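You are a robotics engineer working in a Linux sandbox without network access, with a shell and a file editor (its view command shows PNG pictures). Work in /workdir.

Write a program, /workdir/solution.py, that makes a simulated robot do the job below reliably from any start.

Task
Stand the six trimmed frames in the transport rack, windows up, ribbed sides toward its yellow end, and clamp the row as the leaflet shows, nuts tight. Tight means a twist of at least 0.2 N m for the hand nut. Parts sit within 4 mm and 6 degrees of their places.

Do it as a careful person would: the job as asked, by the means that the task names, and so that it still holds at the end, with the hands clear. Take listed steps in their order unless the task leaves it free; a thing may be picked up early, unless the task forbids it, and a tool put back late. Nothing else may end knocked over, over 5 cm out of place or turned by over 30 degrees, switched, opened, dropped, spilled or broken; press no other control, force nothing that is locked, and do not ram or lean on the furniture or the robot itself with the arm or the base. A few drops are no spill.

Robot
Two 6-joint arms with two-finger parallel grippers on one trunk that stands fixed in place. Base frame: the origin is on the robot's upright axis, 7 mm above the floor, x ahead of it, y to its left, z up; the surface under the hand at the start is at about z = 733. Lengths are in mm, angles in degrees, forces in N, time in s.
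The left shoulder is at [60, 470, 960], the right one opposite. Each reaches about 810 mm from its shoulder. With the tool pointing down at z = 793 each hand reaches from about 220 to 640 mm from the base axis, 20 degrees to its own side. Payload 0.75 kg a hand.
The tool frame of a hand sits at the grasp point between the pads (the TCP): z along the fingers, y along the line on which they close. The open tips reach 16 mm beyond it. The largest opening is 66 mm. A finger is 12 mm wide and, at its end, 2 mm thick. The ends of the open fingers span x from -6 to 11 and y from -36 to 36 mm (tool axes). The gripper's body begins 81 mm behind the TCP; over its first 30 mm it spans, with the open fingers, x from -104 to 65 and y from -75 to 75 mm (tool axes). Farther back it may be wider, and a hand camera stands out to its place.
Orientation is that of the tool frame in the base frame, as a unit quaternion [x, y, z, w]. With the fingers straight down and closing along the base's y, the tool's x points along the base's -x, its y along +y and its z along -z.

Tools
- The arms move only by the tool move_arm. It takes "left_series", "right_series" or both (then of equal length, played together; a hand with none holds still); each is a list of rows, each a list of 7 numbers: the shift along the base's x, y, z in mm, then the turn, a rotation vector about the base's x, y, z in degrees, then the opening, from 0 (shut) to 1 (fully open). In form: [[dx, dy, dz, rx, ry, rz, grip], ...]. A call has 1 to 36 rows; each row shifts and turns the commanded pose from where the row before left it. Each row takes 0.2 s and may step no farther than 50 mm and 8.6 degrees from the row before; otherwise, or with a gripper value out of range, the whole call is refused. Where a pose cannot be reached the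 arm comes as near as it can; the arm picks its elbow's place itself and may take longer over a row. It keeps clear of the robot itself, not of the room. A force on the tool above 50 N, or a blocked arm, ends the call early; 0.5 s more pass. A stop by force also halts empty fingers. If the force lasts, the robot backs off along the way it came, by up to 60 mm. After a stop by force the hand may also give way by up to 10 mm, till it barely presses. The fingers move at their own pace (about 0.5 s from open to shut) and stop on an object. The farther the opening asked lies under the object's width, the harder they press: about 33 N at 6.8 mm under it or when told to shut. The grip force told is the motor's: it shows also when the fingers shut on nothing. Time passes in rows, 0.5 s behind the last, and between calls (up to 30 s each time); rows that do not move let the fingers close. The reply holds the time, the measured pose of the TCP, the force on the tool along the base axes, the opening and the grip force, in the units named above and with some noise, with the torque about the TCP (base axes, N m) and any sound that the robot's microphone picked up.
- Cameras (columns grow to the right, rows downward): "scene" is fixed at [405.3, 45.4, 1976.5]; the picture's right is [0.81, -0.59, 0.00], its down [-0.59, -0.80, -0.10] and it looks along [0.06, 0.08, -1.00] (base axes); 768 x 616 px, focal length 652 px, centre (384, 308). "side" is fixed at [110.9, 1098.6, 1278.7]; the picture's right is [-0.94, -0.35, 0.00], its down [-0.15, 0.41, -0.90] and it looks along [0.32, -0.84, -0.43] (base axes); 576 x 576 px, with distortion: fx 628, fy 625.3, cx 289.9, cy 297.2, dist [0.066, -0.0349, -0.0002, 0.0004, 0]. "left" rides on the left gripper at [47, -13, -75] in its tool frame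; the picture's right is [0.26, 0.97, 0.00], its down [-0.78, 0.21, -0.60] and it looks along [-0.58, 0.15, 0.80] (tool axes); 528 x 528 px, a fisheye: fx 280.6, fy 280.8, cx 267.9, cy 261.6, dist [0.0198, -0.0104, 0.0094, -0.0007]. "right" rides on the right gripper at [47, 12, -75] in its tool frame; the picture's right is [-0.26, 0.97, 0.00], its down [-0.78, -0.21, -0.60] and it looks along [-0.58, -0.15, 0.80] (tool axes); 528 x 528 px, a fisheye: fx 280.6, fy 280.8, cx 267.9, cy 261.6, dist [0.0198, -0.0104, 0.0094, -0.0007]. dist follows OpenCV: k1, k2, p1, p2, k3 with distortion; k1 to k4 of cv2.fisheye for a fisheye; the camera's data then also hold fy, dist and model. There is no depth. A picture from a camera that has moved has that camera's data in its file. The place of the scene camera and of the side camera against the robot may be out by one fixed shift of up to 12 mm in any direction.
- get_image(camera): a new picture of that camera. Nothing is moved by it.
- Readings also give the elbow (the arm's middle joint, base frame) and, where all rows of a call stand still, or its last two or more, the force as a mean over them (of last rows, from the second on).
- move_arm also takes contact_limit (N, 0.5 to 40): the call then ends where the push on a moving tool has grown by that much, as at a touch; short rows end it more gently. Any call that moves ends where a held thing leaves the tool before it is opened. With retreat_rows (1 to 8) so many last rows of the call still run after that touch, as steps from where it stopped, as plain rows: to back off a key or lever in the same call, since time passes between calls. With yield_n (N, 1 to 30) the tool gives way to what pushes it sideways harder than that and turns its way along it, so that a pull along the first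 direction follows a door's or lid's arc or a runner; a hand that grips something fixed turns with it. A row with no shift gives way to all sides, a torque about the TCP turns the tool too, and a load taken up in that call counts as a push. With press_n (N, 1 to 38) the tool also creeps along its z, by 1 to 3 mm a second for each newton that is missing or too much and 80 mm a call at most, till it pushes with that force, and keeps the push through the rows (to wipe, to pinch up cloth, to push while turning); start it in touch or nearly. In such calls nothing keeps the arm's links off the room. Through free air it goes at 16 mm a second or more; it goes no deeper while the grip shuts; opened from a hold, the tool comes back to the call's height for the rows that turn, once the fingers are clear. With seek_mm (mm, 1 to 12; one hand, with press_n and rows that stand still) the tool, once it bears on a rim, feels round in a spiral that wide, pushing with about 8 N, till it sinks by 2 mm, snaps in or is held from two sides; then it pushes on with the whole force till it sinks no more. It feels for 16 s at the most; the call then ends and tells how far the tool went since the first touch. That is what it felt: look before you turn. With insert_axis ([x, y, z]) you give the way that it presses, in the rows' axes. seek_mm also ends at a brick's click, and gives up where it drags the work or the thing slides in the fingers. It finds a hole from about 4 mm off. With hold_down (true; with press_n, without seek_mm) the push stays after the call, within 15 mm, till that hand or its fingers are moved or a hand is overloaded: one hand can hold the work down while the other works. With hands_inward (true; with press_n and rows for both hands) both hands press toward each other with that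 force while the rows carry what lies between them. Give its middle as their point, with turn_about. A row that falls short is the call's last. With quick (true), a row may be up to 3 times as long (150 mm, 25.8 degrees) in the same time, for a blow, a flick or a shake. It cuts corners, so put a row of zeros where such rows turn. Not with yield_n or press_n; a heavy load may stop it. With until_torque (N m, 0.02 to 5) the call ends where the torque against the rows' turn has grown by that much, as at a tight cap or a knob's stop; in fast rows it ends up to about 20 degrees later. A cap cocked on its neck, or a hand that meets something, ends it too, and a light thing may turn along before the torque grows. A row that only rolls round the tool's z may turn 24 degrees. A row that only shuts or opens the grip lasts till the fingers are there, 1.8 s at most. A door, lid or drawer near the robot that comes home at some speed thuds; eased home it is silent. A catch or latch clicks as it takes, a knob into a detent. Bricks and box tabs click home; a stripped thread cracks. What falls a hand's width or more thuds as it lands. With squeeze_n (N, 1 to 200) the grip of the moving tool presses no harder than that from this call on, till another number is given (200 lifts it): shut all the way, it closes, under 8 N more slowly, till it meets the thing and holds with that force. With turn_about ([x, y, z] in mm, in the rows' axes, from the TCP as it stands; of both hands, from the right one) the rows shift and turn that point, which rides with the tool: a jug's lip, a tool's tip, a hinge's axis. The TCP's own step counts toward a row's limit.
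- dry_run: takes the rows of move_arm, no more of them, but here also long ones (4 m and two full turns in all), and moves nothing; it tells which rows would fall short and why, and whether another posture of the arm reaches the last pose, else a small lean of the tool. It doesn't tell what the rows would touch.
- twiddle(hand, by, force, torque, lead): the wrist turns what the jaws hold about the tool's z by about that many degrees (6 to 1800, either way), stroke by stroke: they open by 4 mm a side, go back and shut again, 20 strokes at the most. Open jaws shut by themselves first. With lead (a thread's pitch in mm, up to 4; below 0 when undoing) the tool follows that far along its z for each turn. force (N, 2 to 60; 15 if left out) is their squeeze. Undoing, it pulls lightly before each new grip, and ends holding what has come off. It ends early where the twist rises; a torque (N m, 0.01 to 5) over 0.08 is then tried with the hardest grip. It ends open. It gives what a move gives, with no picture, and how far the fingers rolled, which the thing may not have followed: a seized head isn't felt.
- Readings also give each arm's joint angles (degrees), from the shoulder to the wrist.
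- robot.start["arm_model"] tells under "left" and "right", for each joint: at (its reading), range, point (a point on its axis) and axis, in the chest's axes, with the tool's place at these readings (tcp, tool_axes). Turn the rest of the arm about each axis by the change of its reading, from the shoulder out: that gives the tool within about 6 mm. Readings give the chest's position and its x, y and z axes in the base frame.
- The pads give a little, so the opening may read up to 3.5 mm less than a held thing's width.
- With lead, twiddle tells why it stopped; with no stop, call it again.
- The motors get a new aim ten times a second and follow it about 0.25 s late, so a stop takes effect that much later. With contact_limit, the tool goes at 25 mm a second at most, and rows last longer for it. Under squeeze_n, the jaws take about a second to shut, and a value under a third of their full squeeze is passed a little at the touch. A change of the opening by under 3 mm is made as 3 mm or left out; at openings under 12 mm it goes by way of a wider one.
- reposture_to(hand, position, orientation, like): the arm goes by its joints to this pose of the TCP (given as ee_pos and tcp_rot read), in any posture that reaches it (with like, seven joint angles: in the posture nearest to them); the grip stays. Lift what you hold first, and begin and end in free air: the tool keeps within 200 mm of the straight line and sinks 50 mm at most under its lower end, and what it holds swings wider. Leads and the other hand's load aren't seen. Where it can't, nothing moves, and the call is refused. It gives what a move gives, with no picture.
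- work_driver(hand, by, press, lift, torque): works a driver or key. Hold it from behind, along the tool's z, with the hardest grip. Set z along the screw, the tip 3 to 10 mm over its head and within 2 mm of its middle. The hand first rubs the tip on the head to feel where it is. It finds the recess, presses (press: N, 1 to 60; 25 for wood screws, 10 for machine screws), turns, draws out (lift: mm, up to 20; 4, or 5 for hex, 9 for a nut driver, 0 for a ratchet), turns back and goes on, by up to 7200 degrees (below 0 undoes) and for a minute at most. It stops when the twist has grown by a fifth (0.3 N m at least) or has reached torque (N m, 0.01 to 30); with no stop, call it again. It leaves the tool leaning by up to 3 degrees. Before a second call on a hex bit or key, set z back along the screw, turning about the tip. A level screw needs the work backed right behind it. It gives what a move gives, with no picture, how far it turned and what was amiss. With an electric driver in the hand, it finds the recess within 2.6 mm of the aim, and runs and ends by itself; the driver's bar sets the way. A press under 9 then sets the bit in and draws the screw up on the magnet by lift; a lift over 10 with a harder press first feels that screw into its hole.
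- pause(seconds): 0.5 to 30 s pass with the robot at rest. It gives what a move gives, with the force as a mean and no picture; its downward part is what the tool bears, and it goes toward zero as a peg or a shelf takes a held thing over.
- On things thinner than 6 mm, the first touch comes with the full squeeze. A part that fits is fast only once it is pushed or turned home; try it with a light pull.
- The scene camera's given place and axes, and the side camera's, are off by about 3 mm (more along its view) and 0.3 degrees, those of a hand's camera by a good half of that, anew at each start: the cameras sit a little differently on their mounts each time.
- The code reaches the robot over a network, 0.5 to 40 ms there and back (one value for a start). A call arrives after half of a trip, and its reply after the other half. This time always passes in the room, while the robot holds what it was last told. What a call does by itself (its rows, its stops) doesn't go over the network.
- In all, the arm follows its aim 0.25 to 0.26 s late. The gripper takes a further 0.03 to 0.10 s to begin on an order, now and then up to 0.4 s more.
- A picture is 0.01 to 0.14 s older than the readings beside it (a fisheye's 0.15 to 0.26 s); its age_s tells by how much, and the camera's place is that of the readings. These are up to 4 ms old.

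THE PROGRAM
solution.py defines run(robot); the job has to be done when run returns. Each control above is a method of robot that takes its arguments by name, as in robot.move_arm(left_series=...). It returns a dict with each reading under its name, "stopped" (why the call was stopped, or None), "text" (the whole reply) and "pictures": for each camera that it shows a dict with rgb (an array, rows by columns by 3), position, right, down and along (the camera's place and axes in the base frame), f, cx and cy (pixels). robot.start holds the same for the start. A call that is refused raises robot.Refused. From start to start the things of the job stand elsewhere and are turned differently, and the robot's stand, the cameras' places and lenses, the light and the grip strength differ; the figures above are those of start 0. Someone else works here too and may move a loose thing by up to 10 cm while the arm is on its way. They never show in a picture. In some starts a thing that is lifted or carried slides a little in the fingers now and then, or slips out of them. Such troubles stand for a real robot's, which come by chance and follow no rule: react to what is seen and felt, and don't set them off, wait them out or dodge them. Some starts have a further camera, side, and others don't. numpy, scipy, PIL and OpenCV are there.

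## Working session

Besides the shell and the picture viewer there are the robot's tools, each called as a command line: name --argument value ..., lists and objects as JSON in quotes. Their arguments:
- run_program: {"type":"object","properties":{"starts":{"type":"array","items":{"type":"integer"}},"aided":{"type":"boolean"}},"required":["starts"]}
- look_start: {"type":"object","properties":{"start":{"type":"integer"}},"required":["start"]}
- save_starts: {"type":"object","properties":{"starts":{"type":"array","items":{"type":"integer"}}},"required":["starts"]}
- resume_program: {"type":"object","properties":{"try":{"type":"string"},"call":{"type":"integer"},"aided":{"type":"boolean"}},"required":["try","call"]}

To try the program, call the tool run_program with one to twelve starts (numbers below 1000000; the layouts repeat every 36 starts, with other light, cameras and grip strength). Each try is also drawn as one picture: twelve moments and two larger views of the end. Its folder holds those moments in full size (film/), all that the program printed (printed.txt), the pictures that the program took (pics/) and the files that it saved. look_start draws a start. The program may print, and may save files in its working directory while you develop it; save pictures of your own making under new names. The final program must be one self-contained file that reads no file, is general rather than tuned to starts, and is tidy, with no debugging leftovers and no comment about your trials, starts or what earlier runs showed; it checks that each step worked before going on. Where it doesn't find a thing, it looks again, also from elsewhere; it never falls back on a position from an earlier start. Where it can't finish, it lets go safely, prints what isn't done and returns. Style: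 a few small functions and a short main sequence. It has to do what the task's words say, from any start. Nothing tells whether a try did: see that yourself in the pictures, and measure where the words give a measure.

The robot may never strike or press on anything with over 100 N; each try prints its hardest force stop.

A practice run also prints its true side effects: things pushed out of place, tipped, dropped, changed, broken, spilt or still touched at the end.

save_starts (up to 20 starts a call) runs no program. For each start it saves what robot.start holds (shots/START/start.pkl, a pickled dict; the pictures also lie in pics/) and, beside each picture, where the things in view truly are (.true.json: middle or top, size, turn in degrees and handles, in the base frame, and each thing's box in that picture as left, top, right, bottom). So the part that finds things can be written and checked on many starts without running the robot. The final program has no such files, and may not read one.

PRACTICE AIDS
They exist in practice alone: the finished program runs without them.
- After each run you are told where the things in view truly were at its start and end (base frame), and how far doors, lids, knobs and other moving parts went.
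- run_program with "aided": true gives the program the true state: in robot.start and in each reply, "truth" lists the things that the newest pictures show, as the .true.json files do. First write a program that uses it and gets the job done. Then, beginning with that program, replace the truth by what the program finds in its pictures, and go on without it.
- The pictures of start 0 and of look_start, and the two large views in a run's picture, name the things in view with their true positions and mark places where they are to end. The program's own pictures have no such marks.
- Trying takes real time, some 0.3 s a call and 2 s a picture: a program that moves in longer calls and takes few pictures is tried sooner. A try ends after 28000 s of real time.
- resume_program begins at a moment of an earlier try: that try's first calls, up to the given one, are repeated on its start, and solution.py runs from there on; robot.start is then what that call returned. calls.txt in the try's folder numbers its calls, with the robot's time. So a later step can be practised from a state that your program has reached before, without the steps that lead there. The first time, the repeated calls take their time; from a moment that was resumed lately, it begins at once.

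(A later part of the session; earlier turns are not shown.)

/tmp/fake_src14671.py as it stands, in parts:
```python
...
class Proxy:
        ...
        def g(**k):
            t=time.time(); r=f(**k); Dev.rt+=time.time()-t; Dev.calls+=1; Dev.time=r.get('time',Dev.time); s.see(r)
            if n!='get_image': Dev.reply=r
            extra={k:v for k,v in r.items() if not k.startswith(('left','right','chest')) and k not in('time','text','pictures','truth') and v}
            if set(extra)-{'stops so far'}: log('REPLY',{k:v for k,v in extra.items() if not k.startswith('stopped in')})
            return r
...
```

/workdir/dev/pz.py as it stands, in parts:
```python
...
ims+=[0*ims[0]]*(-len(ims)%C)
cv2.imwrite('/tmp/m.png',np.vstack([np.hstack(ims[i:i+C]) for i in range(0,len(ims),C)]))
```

run_program --starts '[506,507,508,509,510,511,512,513,514,515,517,518]'

```text
start 506: the program ran to its end; ended at 3014 s after 1606 calls; force stops 0; side effects: none; picture: runs/053_start506/film.png
truly, at the start (base frame, mm): transport rack middle [578.0, -31.0, 843.0], turned -91.0 degrees; trimmed frame middle [556.0, 228.0, 823.0], turned -9.0 degrees; trimmed frame middle [574.0, 309.0, 823.0], turned 178.0 degrees; trimmed frame middle [557.0, 376.0, 823.0], turned -5.0 degrees; trimmed frame middle [655.0, 468.0, 823.0], turned -176.0 degrees; trimmed frame middle [426.0, -354.0, 766.0], turned -84.0 degrees; trimmed frame middle [654.0, -419.0, 766.0], turned -168.0 degrees; foam pad middle [414.0, 172.0, 793.0], turned -5.0 degrees; spacer tube middle [368.0, 407.0, 837.0], turned -89.0 degrees; foam pad middle [426.0, -113.0, 793.0], turned -4.0 degrees; spacer tube middle [369.0, 347.0, 837.0], turned -89.0 degrees; hold-down bar middle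 [338.0, -8.0, 756.0], turned -97.0 degrees; hand nut middle [348.0, 264.0, 756.0], turned -101.0 degrees; hand nut middle [452.0, 455.0, 756.0], turned -87.0 degrees; red knob middle [444.0, 850.0, 758.0], turned -90.0 degrees; white cog middle [554.0, 854.0, 758.0], turned -90.0 degrees
truly, at the end (base frame, mm): transport rack middle [548.0, -31.0, 843.0], turned -93.0 degrees; trimmed frame middle [547.0, 74.0, 836.0], turned -3.0 degrees; trimmed frame middle [545.0, 32.0, 836.0], turned -3.0 degrees; trimmed frame middle [543.0, -10.0, 836.0], turned -3.0 degrees; trimmed frame middle [541.0, -52.0, 836.0], turned -3.0 degrees; trimmed frame middle [539.0, -93.0, 836.0], turned -3.0 degrees; trimmed frame middle [537.0, -135.0, 836.0], turned -3.0 degrees; foam pad middle [556.0, 107.0, 806.0], turned 87.0 degrees; spacer tube middle [539.0, -199.0, 840.0], turned 143.0 degrees; foam pad middle [542.0, -170.0, 806.0], turned -92.0 degrees; spacer tube middle [556.0, 137.0, 840.0], turned 170.0 degrees; hold-down bar middle [548.0, -31.0, 920.0], turned -93.0 degrees; hand nut middle [556.0, 137.0, 936.0], turned -145.0 degrees; hand nut middle [540.0, -199.0, 936.0], turned 121.0 degrees; red knob middle [444.0, 850.0, 758.0], turned -90.0 degrees
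The row is clamped.

start 507: the program ran to its end; ended at 2944 s after 1615 calls; force stops 0; side effects: none; picture: runs/053_start507/film.png
truly, at the start (base frame, mm): transport rack middle [537.0, -63.0, 826.0], turned 104.0 degrees; trimmed frame middle [501.0, 191.0, 806.0], turned -2.0 degrees; trimmed frame middle [538.0, 262.0, 806.0], turned -179.0 degrees; trimmed frame middle [542.0, 329.0, 806.0], turned -3.0 degrees; trimmed frame middle [469.0, 426.0, 806.0], turned -171.0 degrees; trimmed frame middle [327.0, -406.0, 749.0], turned -83.0 degrees; trimmed frame middle [657.0, -433.0, 749.0], turned 152.0 degrees; foam pad middle [356.0, 55.0, 776.0], turned 5.0 degrees; spacer tube middle [303.0, 354.0, 819.0], turned -82.0 degrees; foam pad middle [353.0, -178.0, 776.0], turned -1.0 degrees; spacer tube middle [311.0, 295.0, 819.0], turned -82.0 degrees; hold-down bar middle [293.0, -36.0, 739.0], turned -93.0 degrees; hand nut middle [296.0, 190.0, 739.0], turned 105.0 degrees; hand nut middle [659.0, 184.0, 739.0], turned -116.0 degrees; peg board middle [307.0, 325.0, 751.0], turned -82.0 degrees
truly, at the end (base frame, mm): transport rack middle [529.0, -67.0, 826.0], turned 102.0 degrees; trimmed frame middle [541.0, -86.0, 819.0], turned -168.0 degrees; trimmed frame middle [532.0, -46.0, 819.0], turned -168.0 degrees; trimmed frame middle [523.0, -4.0, 819.0], turned -168.0 degrees; trimmed frame middle [514.0, 37.0, 819.0], turned -168.0 degrees; trimmed frame middle [550.0, -126.0, 819.0], turned -168.0 degrees; trimmed frame middle [558.0, -167.0, 819.0], turned -168.0 degrees; foam pad middle [501.0, 68.0, 789.0], turned 102.0 degrees; spacer tube middle [494.0, 98.0, 822.0], turned -113.0 degrees; foam pad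 middle [559.0, -202.0, 789.0], turned -78.0 degrees; spacer tube middle [563.0, -231.0, 822.0], turned -38.0 degrees; hold-down bar middle [529.0, -67.0, 902.0], turned -78.0 degrees; hand nut middle [564.0, -231.0, 918.0], turned 50.0 degrees; hand nut middle [494.0, 97.0, 918.0], turned 140.0 degrees; red knob middle [429.0, 807.0, 741.0], turned -93.0 degrees
The row is clamped.

start 508: the program ran to its end; ended at 2672 s after 1453 calls; force stops 0; side effects: none; picture: runs/053_start508/film.png
truly, at the start (base frame, mm): transport rack middle [532.0, -22.0, 831.0], turned -103.0 degrees; trimmed frame middle [584.0, 194.0, 811.0], turned -11.0 degrees; trimmed frame middle [644.0, 259.0, 811.0], turned 165.0 degrees; trimmed frame middle [616.0, 337.0, 811.0], turned -13.0 degrees; trimmed frame middle [639.0, 391.0, 811.0], turned 167.0 degrees; trimmed frame middle [313.0, -322.0, 754.0], turned -96.0 degrees; trimmed frame middle [530.0, -388.0, 754.0], turned -64.0 degrees; foam pad middle [426.0, 110.0, 781.0], turned -14.0 degrees; spacer tube middle [450.0, 360.0, 824.0], turned -107.0 degrees; foam pad middle [373.0, -117.0, 781.0], turned -12.0 degrees; spacer tube middle [432.0, 303.0, 824.0], turned -107.0 degrees; hold-down bar middle [335.0, -16.0, 744.0], turned -101.0 degrees; hand nut middle [376.0, 222.0, 744.0], turned 170.0 degrees; hand nut middle [647.0, 472.0, 744.0], turned -150.0 degrees; red knob middle [607.0, 814.0, 746.0], turned -102.0 degrees
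truly, at the end (base frame, mm): transport rack middle [534.0, -18.0, 831.0], turned -103.0 degrees; trimmed frame middle [551.0, 85.0, 824.0], turned -13.0 degrees; trimmed frame middle [542.0, 45.0, 824.0], turned -13.0 degrees; trimmed frame middle [532.0, 3.0, 824.0], turned -13.0 degrees; trimmed frame middle [523.0, -37.0, 824.0], turned -13.0 degrees; trimmed frame middle [503.0, -119.0, 824.0], turned -13.0 degrees; trimmed frame middle [514.0, -79.0, 824.0], turned -13.0 degrees; foam pad middle [565.0, 117.0, 794.0], turned 77.0 degrees; spacer tube middle [496.0, -182.0, 827.0], turned 118.0 degrees; foam pad middle [502.0, -153.0, 794.0], turned -103.0 degrees; spacer tube middle [571.0, 145.0, 827.0], turned -103.0 degrees; hold-down bar middle [534.0, -19.0, 907.0], turned -103.0 degrees; hand nut middle [571.0, 146.0, 923.0], turned 121.0 degrees; hand nut middle [496.0, -182.0, 923.0], turned 156.0 degrees; spacer block middle [336.0, -864.0, 762.0], turned -102.0 degrees; spacer block middle [429.0, -883.0, 762.0], turned -102.0 degrees
The row is clamped.

start 509: the program ran to its end; ended at 3016 s after 1604 calls; force stops 0; side effects: none; picture: runs/053_start509/film.png
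truly, at the start (base frame, mm): transport rack middle [512.0, -42.0, 840.0], turned -90.0 degrees; trimmed frame middle [566.0, 200.0, 820.0], turned 8.0 degrees; trimmed frame middle [541.0, 278.0, 820.0], turned 177.0 degrees; trimmed frame middle [528.0, 356.0, 820.0], turned -2.0 degrees; trimmed frame middle [533.0, 421.0, 820.0], turned 176.0 degrees; trimmed frame middle [321.0, -434.0, 763.0], turned -96.0 degrees; trimmed frame middle [596.0, -381.0, 763.0], turned -140.0 degrees; foam pad middle [370.0, 109.0, 790.0], turned -2.0 degrees; spacer tube middle [359.0, 315.0, 833.0], turned -97.0 degrees; foam pad middle [352.0, -93.0, 790.0], turned -10.0 degrees; spacer tube middle [351.0, 255.0, 833.0], turned -97.0 degrees; hold-down bar middle [290.0, -24.0, 753.0], turned -95.0 degrees; hand nut middle [346.0, 449.0, 753.0], turned 49.0 degrees; hand nut middle [445.0, 521.0, 753.0], turned -84.0 degrees; peg board middle [355.0, 285.0, 765.0], turned -97.0 degrees
truly, at the end (base frame, mm): transport rack middle [509.0, -44.0, 840.0], turned -91.0 degrees; trimmed frame middle [505.0, 61.0, 833.0], turned -1.0 degrees; trimmed frame middle [504.0, 20.0, 833.0], turned -1.0 degrees; trimmed frame middle [503.0, -23.0, 833.0], turned -1.0 degrees; trimmed frame middle [502.0, -64.0, 833.0], turned -1.0 degrees; trimmed frame middle [501.0, -148.0, 833.0], turned -1.0 degrees; trimmed frame middle [502.0, -107.0, 833.0], turned -1.0 degrees; foam pad middle [510.0, 95.0, 803.0], turned 89.0 degrees; spacer tube middle [506.0, -211.0, 836.0], turned -8.0 degrees; foam pad middle [505.0, -182.0, 803.0], turned -91.0 degrees; spacer tube middle [512.0, 124.0, 836.0], turned -98.0 degrees; hold-down bar middle [509.0, -44.0, 916.0], turned -91.0 degrees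; hand nut middle [512.0, 124.0, 932.0], turned -32.0 degrees; hand nut middle [506.0, -212.0, 932.0], turned -12.0 degrees; spacer block middle [420.0, -868.0, 771.0], turned -94.0 degrees; red knob middle [465.0, 831.0, 755.0], turned -94.0 degrees
Trouble: stopped in row 12 (right hand): the held thing left the tool; the commanded pose is now the measured one
The row is clamped.

start 510: the program ran to its end; ended at 4219 s after 2241 calls; force stops 0; side effects: none; picture: runs/053_start510/film.png
truly, at the start (base frame, mm): transport rack middle [573.0, 42.0, 843.0], turned -97.0 degrees; trimmed frame middle [578.0, 286.0, 823.0], turned -2.0 degrees; trimmed frame middle [574.0, 346.0, 823.0], turned 175.0 degrees; trimmed frame middle [578.0, 415.0, 823.0], turned -4.0 degrees; trimmed frame middle [612.0, 478.0, 823.0], turned 180.0 degrees; trimmed frame middle [415.0, -326.0, 766.0], turned 83.0 degrees; trimmed frame middle [690.0, -316.0, 766.0], turned -72.0 degrees; foam pad middle [424.0, 148.0, 793.0], turned -11.0 degrees; spacer tube middle [406.0, 382.0, 836.0], turned -85.0 degrees; foam pad middle [398.0, -76.0, 793.0], turned 0.0 degrees; spacer tube middle [411.0, 322.0, 836.0], turned -85.0 degrees; hold-down bar middle [346.0, -7.0, 756.0], turned -93.0 degrees; hand nut middle [426.0, 453.0, 756.0], turned 133.0 degrees; hand nut middle [503.0, 585.0, 756.0], turned -81.0 degrees; peg board middle [409.0, 352.0, 768.0], turned -85.0 degrees
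truly, at the end (base frame, mm): transport rack middle [557.0, 36.0, 843.0], turned -101.0 degrees; trimmed frame middle [570.0, 141.0, 836.0], turned -12.0 degrees; trimmed frame middle [562.0, 99.0, 836.0], turned -11.0 degrees; trimmed frame middle [554.0, 59.0, 836.0], turned -12.0 degrees; trimmed frame middle [546.0, 17.0, 836.0], turned -12.0 degrees; trimmed frame middle [529.0, -65.0, 836.0], turned -12.0 degrees; trimmed frame middle [537.0, -24.0, 836.0], turned -11.0 degrees; foam pad middle [583.0, 172.0, 806.0], turned 79.0 degrees; spacer tube middle [524.0, -129.0, 839.0], turned -138.0 degrees; foam pad middle [531.0, -100.0, 806.0], turned -101.0 degrees; spacer tube middle [590.0, 200.0, 839.0], turned -90.0 degrees; hold-down bar middle [557.0, 36.0, 919.0], turned -101.0 degrees; hand nut middle [590.0, 201.0, 935.0], turned 82.0 degrees; hand nut middle [524.0, -129.0, 935.0], turned 72.0 degrees; spacer block middle [498.0, -805.0, 774.0], turned -92.0 degrees
Trouble: the left arm does not reach that far
Trouble: the left arm does not reach that far
Trouble: a nut does not come tight
The row is clamped.

start 511: the program ran to its end; ended at 3075 s after 1627 calls; force stops 0; side effects: none; picture: runs/053_start511/film.png
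truly, at the start (base frame, mm): transport rack middle [570.0, -23.0, 831.0], turned -99.0 degrees; trimmed frame middle [558.0, 209.0, 811.0], turned -11.0 degrees; trimmed frame middle [613.0, 275.0, 811.0], turned 170.0 degrees; trimmed frame middle [664.0, 332.0, 811.0], turned -6.0 degrees; trimmed frame middle [644.0, 412.0, 811.0], turned 161.0 degrees; trimmed frame middle [326.0, -382.0, 754.0], turned 91.0 degrees; trimmed frame middle [575.0, -379.0, 754.0], turned 11.0 degrees; foam pad middle [401.0, 101.0, 781.0], turned -3.0 degrees; spacer tube middle [394.0, 369.0, 824.0], turned -98.0 degrees; foam pad middle [409.0, -116.0, 781.0], turned -15.0 degrees; spacer tube middle [385.0, 310.0, 824.0], turned -98.0 degrees; hold-down bar middle [322.0, -20.0, 744.0], turned 77.0 degrees; hand nut middle [464.0, 356.0, 744.0], turned 158.0 degrees; hand nut middle [348.0, 224.0, 744.0], turned 120.0 degrees; peg board middle [389.0, 339.0, 756.0], turned -98.0 degrees
truly, at the end (base frame, mm): transport rack middle [557.0, -24.0, 831.0], turned -100.0 degrees; trimmed frame middle [569.0, 80.0, 824.0], turned -10.0 degrees; trimmed frame middle [562.0, 39.0, 824.0], turned -10.0 degrees; trimmed frame middle [555.0, -3.0, 824.0], turned -10.0 degrees; trimmed frame middle [548.0, -43.0, 824.0], turned -10.0 degrees; trimmed frame middle [534.0, -126.0, 824.0], turned -10.0 degrees; trimmed frame middle [541.0, -85.0, 824.0], turned -10.0 degrees; foam pad middle [582.0, 112.0, 794.0], turned 80.0 degrees; spacer tube middle [528.0, -190.0, 827.0], turned -173.0 degrees; foam pad middle [535.0, -161.0, 794.0], turned -100.0 degrees; spacer tube middle [586.0, 141.0, 827.0], turned -166.0 degrees; hold-down bar middle [557.0, -25.0, 907.0], turned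 80.0 degrees; hand nut middle [586.0, 141.0, 923.0], turned 119.0 degrees; hand nut middle [529.0, -190.0, 923.0], turned 72.0 degrees; spacer block middle [401.0, -870.0, 762.0], turned -97.0 degrees
The row is clamped.

start 512: the program ran to its end; ended at 3530 s after 1816 calls; force stops 0; side effects: none; picture: runs/053_start512/film.png
truly, at the start (base frame, mm): transport rack middle [585.0, -24.0, 826.0], turned -90.0 degrees; trimmed frame middle [620.0, 214.0, 806.0], turned -8.0 degrees; trimmed frame middle [630.0, 298.0, 806.0], turned 179.0 degrees; trimmed frame middle [620.0, 377.0, 806.0], turned -1.0 degrees; trimmed frame middle [645.0, 464.0, 806.0], turned -179.0 degrees; trimmed frame middle [454.0, -392.0, 749.0], turned 82.0 degrees; trimmed frame middle [666.0, -350.0, 749.0], turned 83.0 degrees; foam pad middle [460.0, 102.0, 776.0], turned 0.0 degrees; spacer tube middle [445.0, 381.0, 820.0], turned -89.0 degrees; foam pad middle [460.0, -108.0, 776.0], turned 0.0 degrees; spacer tube middle [446.0, 321.0, 820.0], turned -89.0 degrees; hold-down bar middle [397.0, -49.0, 739.0], turned -96.0 degrees; hand nut middle [417.0, 253.0, 739.0], turned -46.0 degrees; hand nut middle [433.0, 491.0, 739.0], turned -40.0 degrees; peg board middle [445.0, 351.0, 751.0], turned -89.0 degrees
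truly, at the end (base frame, mm): transport rack middle [556.0, -21.0, 826.0], turned -90.0 degrees; trimmed frame middle [550.0, 83.0, 819.0], turned 0.0 degrees; trimmed frame middle [550.0, 41.0, 819.0], turned 0.0 degrees; trimmed frame middle [550.0, -1.0, 819.0], turned 0.0 degrees; trimmed frame middle [550.0, -43.0, 819.0], turned 0.0 degrees; trimmed frame middle [549.0, -127.0, 819.0], turned 0.0 degrees; trimmed frame middle [550.0, -85.0, 819.0], turned 0.0 degrees; foam pad middle [557.0, 117.0, 789.0], turned 89.0 degrees; spacer tube middle [554.0, -190.0, 823.0], turned 99.0 degrees; foam pad middle [556.0, -161.0, 789.0], turned -90.0 degrees; spacer tube middle [556.0, 146.0, 823.0], turned -143.0 degrees; hold-down bar middle [556.0, -21.0, 903.0], turned -90.0 degrees; hand nut middle [556.0, 147.0, 919.0], turned -51.0 degrees; hand nut middle [555.0, -189.0, 919.0], turned -142.0 degrees
The row is clamped.

start 513: the program ran to its end; ended at 2646 s after 1376 calls; force stops 0; side effects: none; picture: runs/053_start513/film.png
truly, at the start (base frame, mm): transport rack middle [487.0, 42.0, 840.0], turned -81.0 degrees; trimmed frame middle [422.0, 261.0, 820.0], turned 12.0 degrees; trimmed frame middle [493.0, 387.0, 820.0], turned -169.0 degrees; trimmed frame middle [406.0, 431.0, 820.0], turned 11.0 degrees; trimmed frame middle [468.0, 539.0, 820.0], turned -149.0 degrees; trimmed frame middle [401.0, -287.0, 763.0], turned -76.0 degrees; trimmed frame middle [683.0, -267.0, 763.0], turned 179.0 degrees; foam pad middle [304.0, 118.0, 790.0], turned 14.0 degrees; spacer tube middle [230.0, 462.0, 833.0], turned -92.0 degrees; foam pad middle [362.0, -74.0, 790.0], turned 6.0 degrees; spacer tube middle [228.0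, 402.0, 833.0], turned -92.0 degrees; hold-down bar middle [271.0, 15.0, 753.0], turned -80.0 degrees; hand nut middle [222.0, 282.0, 753.0], turned 9.0 degrees; hand nut middle [331.0, 343.0, 753.0], turned -173.0 degrees; peg board middle [229.0, 432.0, 765.0], turned -92.0 degrees; leaflet middle [736.0, 134.0, 878.0], turned -66.0 degrees
truly, at the end (base frame, mm): transport rack middle [485.0, 42.0, 840.0], turned -81.0 degrees; trimmed frame middle [462.0, 144.0, 833.0], turned 10.0 degrees; trimmed frame middle [468.0, 103.0, 833.0], turned 9.0 degrees; trimmed frame middle [475.0, 61.0, 833.0], turned 9.0 degrees; trimmed frame middle [482.0, 20.0, 833.0], turned 9.0 degrees; trimmed frame middle [489.0, -20.0, 833.0], turned 9.0 degrees; trimmed frame middle [495.0, -63.0, 833.0], turned 9.0 degrees; foam pad middle [463.0, 179.0, 803.0], turned 99.0 degrees; spacer tube middle [512.0, -123.0, 836.0], turned -134.0 degrees; foam pad middle [507.0, -94.0, 803.0], turned -81.0 degrees; spacer tube middle [458.0, 209.0, 836.0], turned -148.0 degrees; hold-down bar middle [485.0, 42.0, 916.0], turned -81.0 degrees; hand nut middle [512.0, -124.0, 932.0], turned 0.0 degrees; hand nut middle [458.0, 208.0, 932.0], turned 103.0 degrees; red knob middle [212.0, 880.0, 755.0], turned -79.0 degrees; white cog middle [319.0, 907.0, 755.0], turned 101.0 degrees
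The row is clamped.

start 514: the program ran to its end; ended at 2588 s after 1419 calls; force stops 0; side effects: none; picture: runs/053_start514/film.png
truly, at the start (base frame, mm): transport rack middle [477.0, -32.0, 837.0], turned -83.0 degrees; trimmed frame middle [463.0, 213.0, 817.0], turned 20.0 degrees; trimmed frame middle [462.0, 293.0, 817.0], turned -176.0 degrees; trimmed frame middle [434.0, 354.0, 817.0], turned 6.0 degrees; trimmed frame middle [496.0, 459.0, 817.0], turned -153.0 degrees; trimmed frame middle [411.0, -385.0, 760.0], turned -94.0 degrees; trimmed frame middle [709.0, -318.0, 760.0], turned 159.0 degrees; foam pad middle [327.0, 52.0, 787.0], turned 6.0 degrees; spacer tube middle [254.0, 409.0, 830.0], turned -71.0 degrees; foam pad middle [357.0, -144.0, 787.0], turned 7.0 degrees; spacer tube middle [273.0, 352.0, 830.0], turned -71.0 degrees; hold-down bar middle [284.0, -3.0, 750.0], turned -84.0 degrees; hand nut middle [251.0, 218.0, 750.0], turned 94.0 degrees; hand nut middle [329.0, 208.0, 750.0], turned -26.0 degrees; peg board middle [264.0, 380.0, 762.0], turned -71.0 degrees; leaflet middle [737.0, 146.0, 874.0], turned -74.0 degrees
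truly, at the end (base frame, mm): transport rack middle [474.0, -32.0, 837.0], turned -83.0 degrees; trimmed frame middle [455.0, 71.0, 830.0], turned 7.0 degrees; trimmed frame middle [461.0, 30.0, 830.0], turned 7.0 degrees; trimmed frame middle [465.0, -12.0, 830.0], turned 7.0 degrees; trimmed frame middle [471.0, -53.0, 830.0], turned 7.0 degrees; trimmed frame middle [476.0, -94.0, 830.0], turned 7.0 degrees; trimmed frame middle [481.0, -136.0, 830.0], turned 7.0 degrees; foam pad middle [457.0, 106.0, 800.0], turned 97.0 degrees; spacer tube middle [495.0, -198.0, 833.0], turned -27.0 degrees; foam pad middle [492.0, -169.0, 800.0], turned -83.0 degrees; spacer tube middle [453.0, 135.0, 833.0], turned -73.0 degrees; hold-down bar middle [475.0, -31.0, 913.0], turned -83.0 degrees; hand nut middle [495.0, -198.0, 929.0], turned -116.0 degrees; hand nut middle [454.0, 135.0, 929.0], turned 34.0 degrees; red knob middle [273.0, 812.0, 752.0], turned -83.0 degrees; white cog middle [381.0, 832.0, 752.0], turned -83.0 degrees
The row is clamped.

start 515: the program ran to its end; ended at 3248 s after 1748 calls; force stops 0; side effects: none; picture: runs/053_start515/film.png
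truly, at the start (base frame, mm): transport rack middle [568.0, -122.0, 844.0], turned -76.0 degrees; trimmed frame middle [459.0, 90.0, 824.0], turned 14.0 degrees; trimmed frame middle [470.0, 169.0, 824.0], turned -162.0 degrees; trimmed frame middle [477.0, 245.0, 824.0], turned 14.0 degrees; trimmed frame middle [420.0, 350.0, 824.0], turned 171.0 degrees; trimmed frame middle [524.0, -511.0, 767.0], turned 12.0 degrees; trimmed frame middle [747.0, -400.0, 767.0], turned -76.0 degrees; foam pad middle [407.0, -68.0, 794.0], turned 23.0 degrees; spacer tube middle [242.0, 223.0, 838.0], turned -60.0 degrees; foam pad middle [448.0, -307.0, 794.0], turned 20.0 degrees; spacer tube middle [272.0, 171.0, 838.0], turned -60.0 degrees; hold-down bar middle [329.0, -199.0, 757.0], turned -74.0 degrees; hand nut middle [299.0, 60.0, 757.0], turned -155.0 degrees; hand nut middle [276.0, 325.0, 757.0], turned 108.0 degrees; peg board middle [257.0, 197.0, 769.0], turned -60.0 degrees
truly, at the end (base frame, mm): transport rack middle [554.0, -122.0, 844.0], turned -76.0 degrees; trimmed frame middle [524.0, -22.0, 837.0], turned 14.0 degrees; trimmed frame middle [534.0, -63.0, 837.0], turned 13.0 degrees; trimmed frame middle [544.0, -104.0, 837.0], turned 14.0 degrees; trimmed frame middle [554.0, -144.0, 837.0], turned 14.0 degrees; trimmed frame middle [574.0, -225.0, 837.0], turned 14.0 degrees; trimmed frame middle [564.0, -185.0, 837.0], turned 14.0 degrees; foam pad middle [523.0, 12.0, 807.0], turned 104.0 degrees; spacer tube middle [594.0, -286.0, 841.0], turned -102.0 degrees; foam pad middle [588.0, -256.0, 807.0], turned -76.0 degrees; spacer tube middle [514.0, 41.0, 841.0], turned 55.0 degrees; hold-down bar middle [554.0, -123.0, 921.0], turned 104.0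 degrees; hand nut middle [514.0, 41.0, 937.0], turned -134.0 degrees; hand nut middle [594.0, -286.0, 937.0], turned 69.0 degrees
truly, parts that move: brown sample box left front ear turns from 90 (shut) to 0 (open) degrees: -0 at the start, -0 to -0 on the way, -0 at the end; brown sample box inner wall turns from 90 (shut) to 0 (open) degrees: -0 at the start, -0 to -0 on the way, -0 at the end; brown sample box front wall turns from 90 (shut) to 0 (open) degrees: -0 at the start, -0 to -0 on the way, -0 at the end
The row is clamped.

start 517: the program ran to its end; ended at 3084 s after 1664 calls; force stops 0; side effects: none; picture: runs/053_start517/film.png
truly, at the start (base frame, mm): transport rack middle [570.0, 7.0, 825.0], turned -73.0 degrees; trimmed frame middle [469.0, 261.0, 805.0], turned 9.0 degrees; trimmed frame middle [511.0, 337.0, 805.0], turned -166.0 degrees; trimmed frame middle [469.0, 398.0, 805.0], turned 8.0 degrees; trimmed frame middle [529.0, 495.0, 805.0], turned -166.0 degrees; trimmed frame middle [452.0, -420.0, 748.0], turned -73.0 degrees; trimmed frame middle [645.0, -365.0, 748.0], turned -72.0 degrees; foam pad middle [386.0, 93.0, 775.0], turned 4.0 degrees; spacer tube middle [290.0, 323.0, 818.0], turned -68.0 degrees; foam pad middle [403.0, -105.0, 775.0], turned 4.0 degrees; spacer tube middle [313.0, 268.0, 818.0], turned -68.0 degrees; hold-down bar middle [330.0, -20.0, 738.0], turned -81.0 degrees; hand nut middle [246.0, 420.0, 738.0], turned 81.0 degrees; hand nut middle [447.0, 562.0, 738.0], turned 163.0 degrees; peg board middle [302.0, 295.0, 750.0], turned -68.0 degrees
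truly, at the end (base frame, mm): transport rack middle [567.0, 14.0, 825.0], turned -74.0 degrees; trimmed frame middle [531.0, 112.0, 818.0], turned 16.0 degrees; trimmed frame middle [543.0, 72.0, 818.0], turned 16.0 degrees; trimmed frame middle [554.0, 32.0, 818.0], turned 16.0 degrees; trimmed frame middle [566.0, -8.0, 818.0], turned 16.0 degrees; trimmed frame middle [589.0, -89.0, 818.0], turned 16.0 degrees; trimmed frame middle [577.0, -48.0, 818.0], turned 16.0 degrees; foam pad middle [529.0, 147.0, 788.0], turned 105.0 degrees; spacer tube middle [612.0, -148.0, 821.0], turned 143.0 degrees; foam pad middle [604.0, -120.0, 788.0], turned -74.0 degrees; spacer tube middle [521.0, 175.0, 821.0], turned -65.0 degrees; hold-down bar middle [567.0, 14.0, 901.0], turned -74.0 degrees; hand nut middle [521.0, 176.0, 917.0], turned 165.0 degrees; hand nut middle [612.0, -148.0, 917.0], turned 111.0 degrees; red knob middle [289.0, 843.0, 740.0], turned -80.0 degrees
Trouble: the right arm does not reach that far
The row is clamped.

start 518: the program ran to its end; ended at 3492 s after 1838 calls; force stops 0; side effects: none; picture: runs/053_start518/film.png
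truly, at the start (base frame, mm): transport rack middle [532.0, 12.0, 832.0], turned -89.0 degrees; trimmed frame middle [567.0, 242.0, 812.0], turned 7.0 degrees; trimmed frame middle [580.0, 325.0, 812.0], turned -179.0 degrees; trimmed frame middle [583.0, 402.0, 812.0], turned 5.0 degrees; trimmed frame middle [529.0, 504.0, 812.0], turned -180.0 degrees; trimmed frame middle [421.0, -330.0, 755.0], turned -82.0 degrees; trimmed frame middle [748.0, -293.0, 755.0], turned 80.0 degrees; foam pad middle [386.0, 150.0, 782.0], turned 12.0 degrees; spacer tube middle [361.0, 477.0, 826.0], turned -107.0 degrees; foam pad middle [369.0, -95.0, 782.0], turned -1.0 degrees; spacer tube middle [344.0, 419.0, 826.0], turned -107.0 degrees; hold-down bar middle [306.0, 46.0, 745.0], turned -89.0 degrees; hand nut middle [301.0, 275.0, 745.0], turned 61.0 degrees; hand nut middle [371.0, 305.0, 745.0], turned -156.0 degrees; peg board middle [353.0, 448.0, 757.0], turned -107.0 degrees
truly, at the end (base frame, mm): transport rack middle [529.0, 26.0, 832.0], turned -89.0 degrees; trimmed frame middle [521.0, 131.0, 825.0], turned 1.0 degrees; trimmed frame middle [522.0, 89.0, 825.0], turned 1.0 degrees; trimmed frame middle [523.0, 48.0, 825.0], turned 1.0 degrees; trimmed frame middle [523.0, 5.0, 825.0], turned 1.0 degrees; trimmed frame middle [523.0, -36.0, 825.0], turned 1.0 degrees; trimmed frame middle [524.0, -79.0, 825.0], turned 1.0 degrees; foam pad middle [527.0, 165.0, 795.0], turned 90.0 degrees; spacer tube middle [531.0, -141.0, 829.0], turned 145.0 degrees; foam pad middle [531.0, -112.0, 795.0], turned -89.0 degrees; spacer tube middle [527.0, 194.0, 829.0], turned -125.0 degrees; hold-down bar middle [529.0, 26.0, 909.0], turned -90.0 degrees; hand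 nut middle [530.0, -142.0, 925.0], turned -166.0 degrees; hand nut middle [527.0, 194.0, 925.0], turned 164.0 degrees; peg board middle [351.0, 448.0, 757.0], turned -106.0 degrees
Trouble: a pad is not where it should be
Trouble: a frame has come out of its place
The row is clamped.
```

```bash
cd /workdir && cp solution.py bak/sol053.py && rm -rf bak/src11 && cp -r src bak/src11 && cat > /tmp/chk.py <<'E'
import numpy as np
# start: rack start xy | rack end | frames | pads | tubes | bar | nuts  (x y z turn), from the reply
D={506:"578 -31|548 -31 843 -93|547 74 836 -3,545 32 836 -3,543 -10 836 -3,541 -52 836 -3,539 -93 836 -3,537 -135 836 -3|556 107 806 87,542 -170 806 -92|539 -199 840 0,556 137 840 0|548 -31 920 -93|556 137 936 0,540 -199 936 0",
507:"537 -63|529 -67 826 102|541 -86 819 -168,532 -46 819 -168,523 -4 819 -168,514 37 819 -168,550 -126 819 -168,558 -167 819 -168|501 68 789 102,559 -202 789 -78|494 98 822 0,563 -231 822 0|529 -67 902 -78|564 -231 918 0,494 97 918 0",
508:"532 -22|534 -18 831 -103|551 85 824 -13,542 45 824 -13,532 3 824 -13,523 -37 824 -13,503 -119 824 -13,514 -79 824 -13|565 117 794 77,502 -153 794 -103|496 -182 827 0,571 145 827 0|534 -19 907 -103|571 146 923 0,496 -182 923 0",
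509:"512 -42|509 -44 840 -91|505 61 833 -1,504 20 833 -1,503 -23 833 -1,502 -64 833 -1,501 -148 833 -1,502 -107 833 -1|510 95 803 89,505 -182 803 -91|506 -211 836 0,512 124 836 0|509 -44 916 -91|512 124 932 0,506 -212 932 0",
510:"573 42|557 36 843 -101|570 141 836 -12,562 99 836 -11,554 59 836 -12,546 17 836 -12,529 -65 836 -12,537 -24 836 -11|583 172 806 79,531 -100 806 -101|524 -129 839 0,590 200 839 0|557 36 919 -101|590 201 935 0,524 -129 935 0",
511:"570 -23|557 -24 831 -100|569 80 824 -10,562 39 824 -10,555 -3 824 -10,548 -43 824 -10,534 -126 824 -10,541 -85 824 -10|582 112 794 80,535 -161 794 -100|528 -190 827 0,586 141 827 0|557 -25 907 80|586 141 923 0,529 -190 923 0",
512:"585 -24|556 -21 826 -90|550 83 819 0,550 41 819 0,550 -1 819 0,550 -43 819 0,549 -127 819 0,550 -85 819 0|557 117 789 89,556 -161 789 -90|554 -190 823 0,556 146 823 0|556 -21 903 -90|556 147 919 0,555 -189 919 0",
513:"487 42|485 42 840 -81|462 144 833 10,468 103 833 9,475 61 833 9,482 20 833 9,489 -20 833 9,495 -63 833 9|463 179 803 99,507 -94 803 -81|512 -123 836 0,458 209 836 0|485 42 916 -81|512 -124 932 0,458 208 932 0",
514:"477 -32|474 -32 837 -83|455 71 830 7,461 30 830 7,465 -12 830 7,471 -53 830 7,476 -94 830 7,481 -136 830 7|457 106 800 97,492 -169 800 -83|495 -198 833 0,453 135 833 0|475 -31 913 -83|495 -198 929 0,454 135 929 0",
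515:"568 -122|554 -122 844 -76|524 -22 837 14,534 -63 837 13,544 -104 837 14,554 -144 837 14,574 -225 837 14,564 -185 837 14|523 12 807 104,588 -256 807 -76|594 -286 841 0,514 41 841 0|554 -123 921 104|514 41 937 0,594 -286 937 0",
517:"570 7|567 14 825 -74|531 112 818 16,543 72 818 16,554 32 818 16,566 -8 818 16,589 -89 818 16,577 -48 818 16|529 147 788 105,604 -120 788 -74|612 -148 821 0,521 175 821 0|567 14 901 -74|521 176 917 0,612 -148 917 0",
518:"532 12|529 26 832 -89|521 131 825 1,522 89 825 1,523 48 825 1,523 5 825 1,523 -36 825 1,524 -79 825 1|527 165 795 90,531 -112 795 -89|531 -141 829 0,527 194 829 0|529 26 909 -90|530 -142 925 0,527 194 925 0"}
for s,t in D.items():
    s0,R,F,P,T,B,N=[np.array([[float(v) for v in r.split()] for r in g.split(',')]) for g in t.split('|')]; R=R[0]; c,n=np.cos(np.radians(R[3])),np.sin(np.radians(R[3]))
    def off(A,G):
        L=(A[:,:3]-R[:3])@np.array([[c,-n,0],[n,c,0],[0,0,1]]); return np.linalg.norm(L[np.argsort(L[:,0])]-G,axis=1).max()
    print(s,'rack moved %2.0f'%np.linalg.norm(R[:2]-s0[0]),'frames %.1f mm %.0f deg'%(off(F,[(x,-7,-7) for x in range(-105,106,42)]),abs((F[:,3]-R[3]-90+180)%360-180).max()),'pads %.1f'%off(P,[(-138,0,-37),(138,0,-37)]),'tubes %.1f'%off(T,[(-168,0,-3.7),(168,0,-3.7)]),'bar %.1f'%off(B,[(0,0,76.3)]),'nut-bar',N[:,2]-B[0,2])
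E
python3 /tmp/chk.py; python3 - <<'E'
import cv2,glob,numpy as np
ims=[]
for r in sorted(glob.glob('/workdir/runs/053*')):
    f=sorted(glob.glob(r+'/film/*.png'))[-1]; im=cv2.imread(f); im=cv2.resize(im,(480,480*im.shape[0]//im.shape[1]),interpolation=cv2.INTER_AREA); cv2.putText(im,r[-3:],(5,20),0,.7,(0,255,255),2); ims.append(im)
cv2.imwrite('/tmp/m.png',np.vstack([np.hstack(ims[i:i+4]) for i in (0,4,8)]))
E
```

```text
506 rack moved 30 frames 1.6 mm 0 deg pads 1.7 tubes 1.1 bar 0.7 nut-bar [16. 16.]
507 rack moved  9 frames 1.6 mm 0 deg pads 1.3 tubes 1.0 bar 0.3 nut-bar [16. 16.]
508 rack moved  4 frames 1.5 mm 0 deg pads 1.1 tubes 1.1 bar 1.0 nut-bar [16. 16.]
509 rack moved  4 frames 1.3 mm 0 deg pads 1.7 tubes 1.0 bar 0.3 nut-bar [16. 16.]
510 rack moved 17 frames 1.3 mm 1 deg pads 0.6 tubes 1.3 bar 0.3 nut-bar [16. 16.]
511 rack moved 13 frames 2.1 mm 0 deg pads 2.2 tubes 0.7 bar 1.0 nut-bar [16. 16.]
512 rack moved 29 frames 1.4 mm 0 deg pads 2.0 tubes 2.3 bar 0.7 nut-bar [16. 16.]
513 rack moved  2 frames 1.7 mm 1 deg pads 0.8 tubes 1.3 bar 0.3 nut-bar [16. 16.]
514 rack moved  3 frames 1.9 mm 0 deg pads 1.2 tubes 1.0 bar 1.4 nut-bar [16. 16.]
515 rack moved 14 frames 2.2 mm 1 deg pads 2.4 tubes 1.4 bar 1.2 nut-bar [16. 16.]
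517 rack moved  8 frames 1.1 mm 0 deg pads 1.7 tubes 1.4 bar 0.3 nut-bar [16. 16.]
518 rack moved 14 frames 1.8 mm 0 deg pads 1.1 tubes 1.5 bar 0.7 nut-bar [16. 16.]
```

View /tmp/m.png

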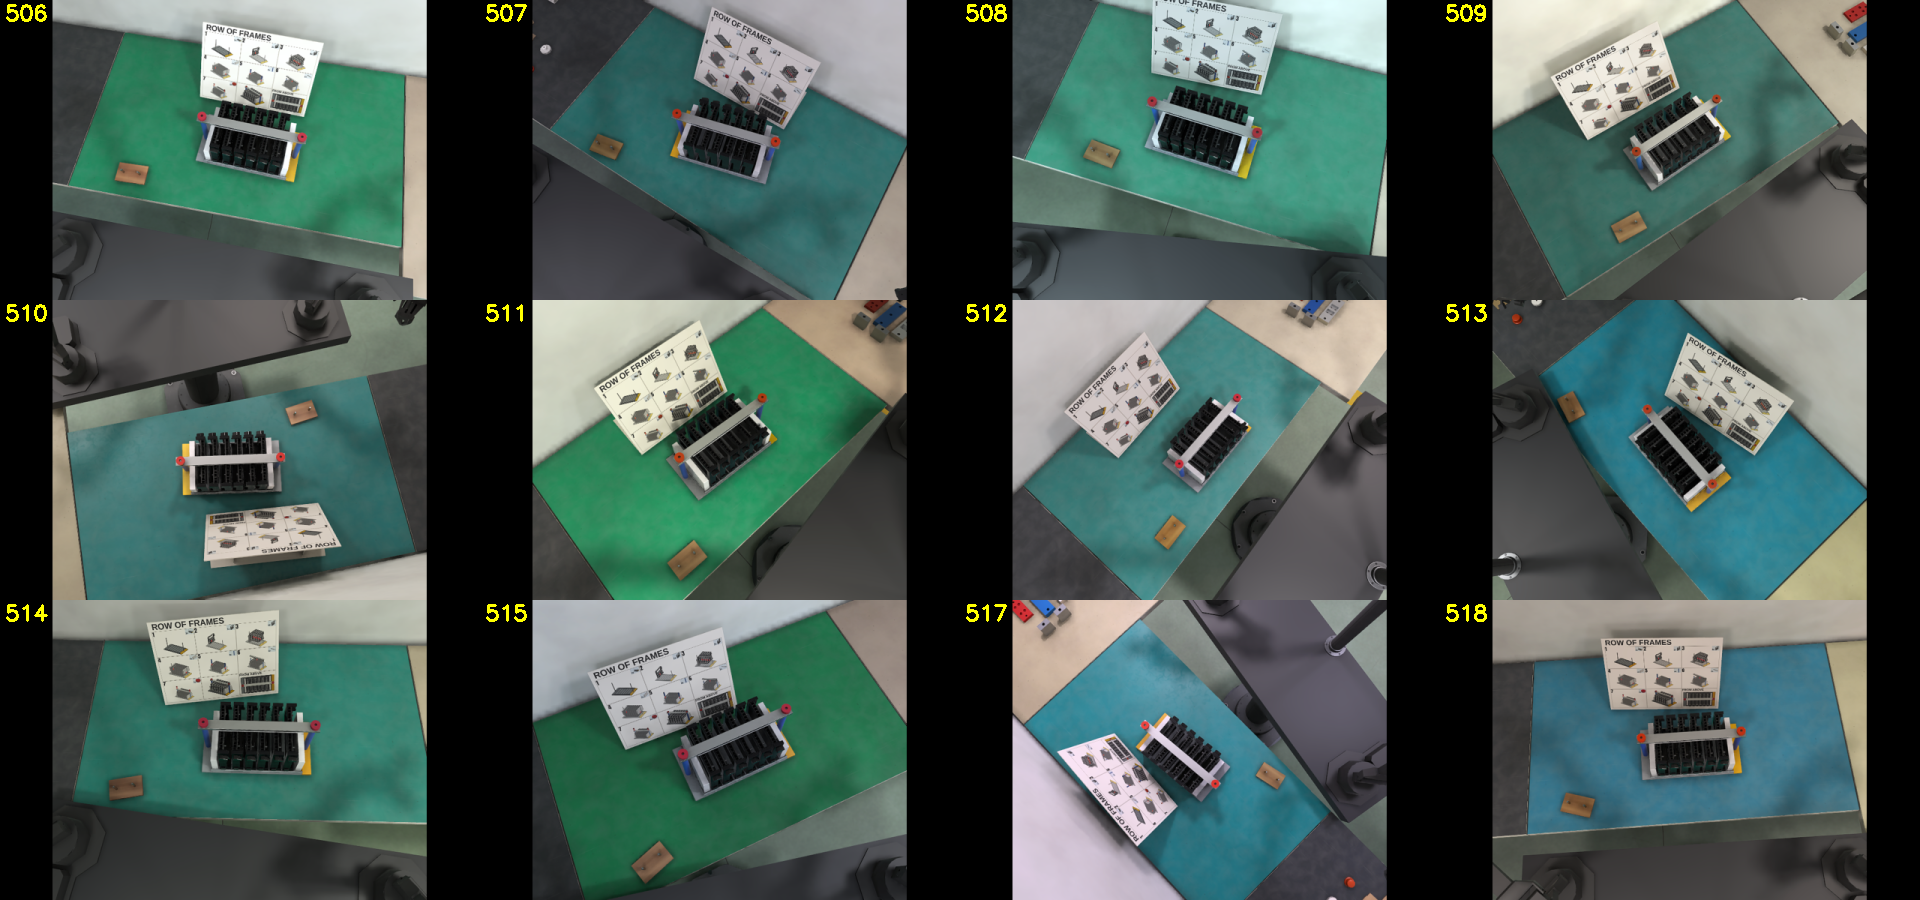

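View /workdir/runs/053_start510/film.png

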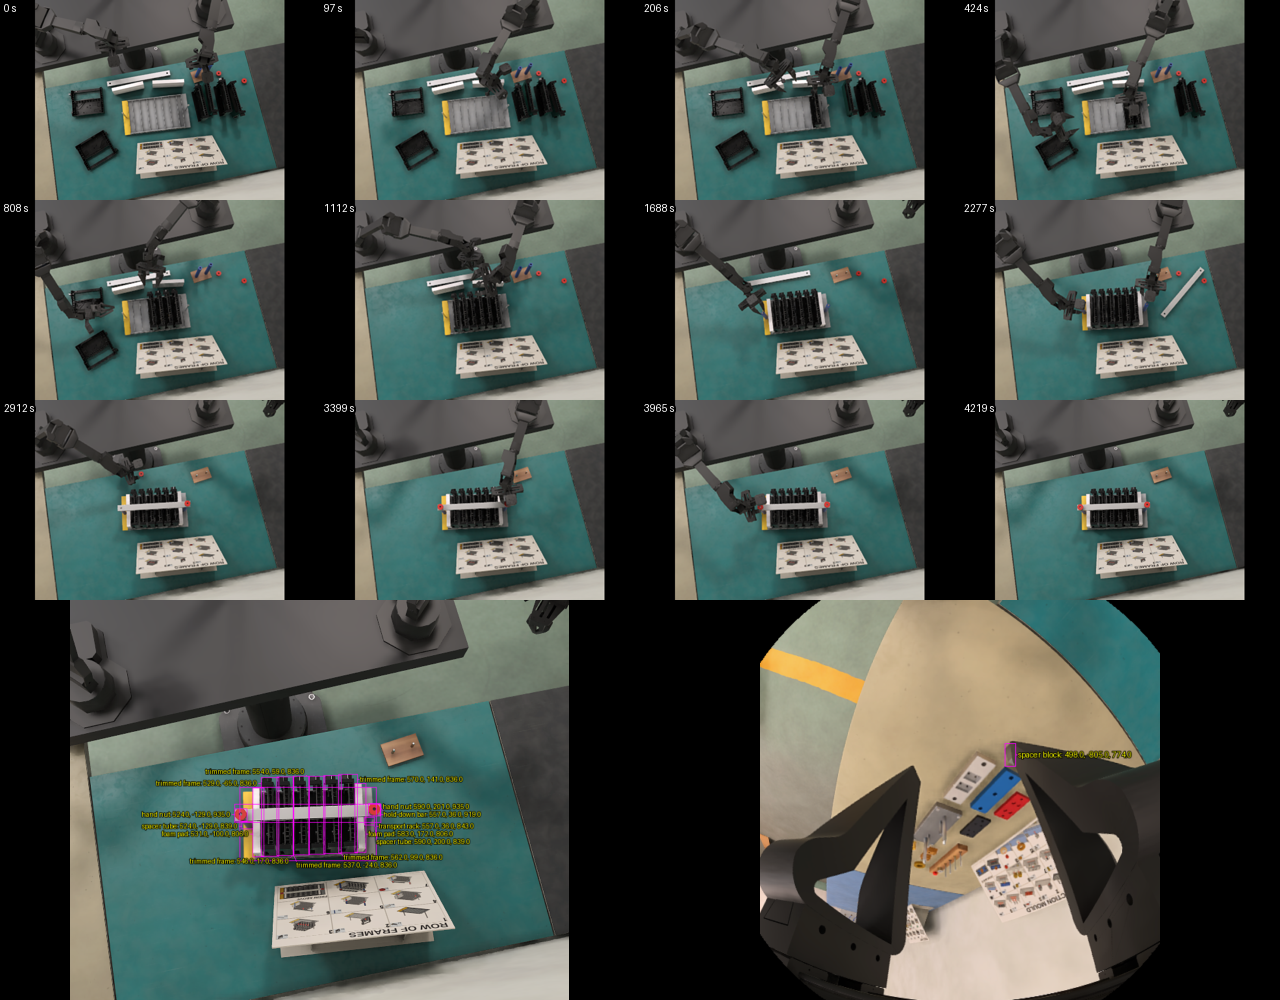

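```bash
cd /workdir && for s in 509 510 517 518; do echo $s $(ls runs/053_start$s/pics | grep 'scene.png' | sort -n | tr '\n' ' '); done; cat dev/ps.py; grep -h "stroke" runs/048_start4{49,50,54,62,66,67}/log.txt | grep True | sed -E 's/^\[[^]]*\] +//; s/\[[^]]*\]//' | cut -c1-110 | head -40
```

```text
509 000_scene.png 006_scene.png 427_scene.png
510 000_scene.png 006_scene.png 1057_scene.png 1341_scene.png 2182_scene.png
517 000_scene.png 006_scene.png 871_scene.png
518 000_scene.png 006_scene.png 677_scene.png 1016_scene.png
import sys,glob,cv2,numpy as np,os
r,a,b=sys.argv[1],int(sys.argv[2]),int(sys.argv[3]); S=int(os.environ.get('S',400)); C=int(os.environ.get('C',4))
F=sorted((f for f in glob.glob(f'/workdir/runs/{r}/pics/*.png') if a<=int(os.path.basename(f).split('_')[0])<=b),key=lambda f:int(os.path.basename(f).split('_')[0]))
ims=[]
for f in F:
    im=cv2.resize((255*(cv2.imread(f)/255)**.6).astype(np.uint8),(S,S),interpolation=cv2.INTER_AREA); cv2.putText(im,os.path.basename(f)[:-4],(4,16),0,.55,(0,255,255),2); ims.append(im)
ims+=[0*ims[0]]*(-len(ims)%C)
cv2.imwrite('/tmp/m.png',np.vstack([np.hstack(ims[i:i+C]) for i in range(0,len(ims),C)])); print(len(F))
stroke 22 True z 188.2  0 250.0 T 1 3 23 45
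stroke 18 True z 188.8  0 63.0 T -3 9 6 13 33 35
stroke 18 True z 188.6  0 -23.0 T 59 34
stroke 21 True z 187.7  0 199.0 T 54 28
stroke 18 True z 188.2  0 210.0 T 23 57
stroke 42 True z 188.6  0 268.0 T 7 11 4 0 7 7 3 5 2 6 1 7 17 40 53
stroke 42 True z 188.6  0 43.0 T 52 70
stroke 18 True z 188.0  0 210.0 T 35 46
stroke 41 True z 187.4  0 -68.0 T 6 6 1 4 0 5 3 1 1 1 3 23 41
stroke 41 True z 187.5  0 86.0 T 41 72
stroke 19 True z 187.2  0 -90.0 T 4 -4 6 8 10 25 37
stroke 19 True z 187.2  0 164.0 T 57 54
stroke 41 True z 187.2  0 72.0 T 69
stroke 42 True z 187.1  0 46.0 T -3 -3 0 5 -1 14 -9 13 0 1 0 11 40 78
stroke 42 True z 187.1  0 184.0 T 78
stroke 11 True z 188.3  0 244.0 T 7 10 31 57
stroke 42 True z 187.5  0 178.0 T 94
stroke 41 True z 187.8  0 -58.0 T 6 3 6 1 0 1 0 6 9 5 5 24 38
stroke 41 True z 187.8  0 99.0 T 28 46
stroke 13 True z 188.6  0 160.0 T 15 32 20 39 31
stroke 13 True z 188.5  0 111.0 T 55 12
stroke 41 True z 187.8  0 95.0 T 11 49
stroke 41 True z 188.0  0 14.0 T 3 1 -2 5 -3 0 3 6 0 10 11 22 42
stroke 41 True z 188.0  0 168.0 T 71
stroke 19 True z 187.3  0 161.0 T 8 2 0 -1 1 15 36 53
stroke 19 True z 187.3  0 42.0 T 20 23 29 31
stroke 41 True z 187.7  0 155.0 T 77
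```

```bash
cd /workdir && python3 - <<'E'
import glob,cv2,numpy as np,os
rows=[]
for s,n in ((509,427),(510,1057),(510,2182),(517,871),(518,677),(518,1016)):
    F=sorted((int(os.path.basename(f).split('_')[0]),f) for f in glob.glob(f'/workdir/runs/053_start{s}/pics/*.png')); F=[f for k,f in F if k<=n][-8:]
    ims=[]
    for f in F:
        im=cv2.resize((255*(cv2.imread(f)/255)**.6).astype(np.uint8),(245,245),interpolation=cv2.INTER_AREA); cv2.putText(im,f'{s} '+os.path.basename(f)[:-4],(4,16),0,.5,(0,255,255),2); ims.append(im)
    rows.append(np.hstack(ims))
cv2.imwrite('/tmp/m.png',np.vstack(rows))
E
```

```text
(no output)
```

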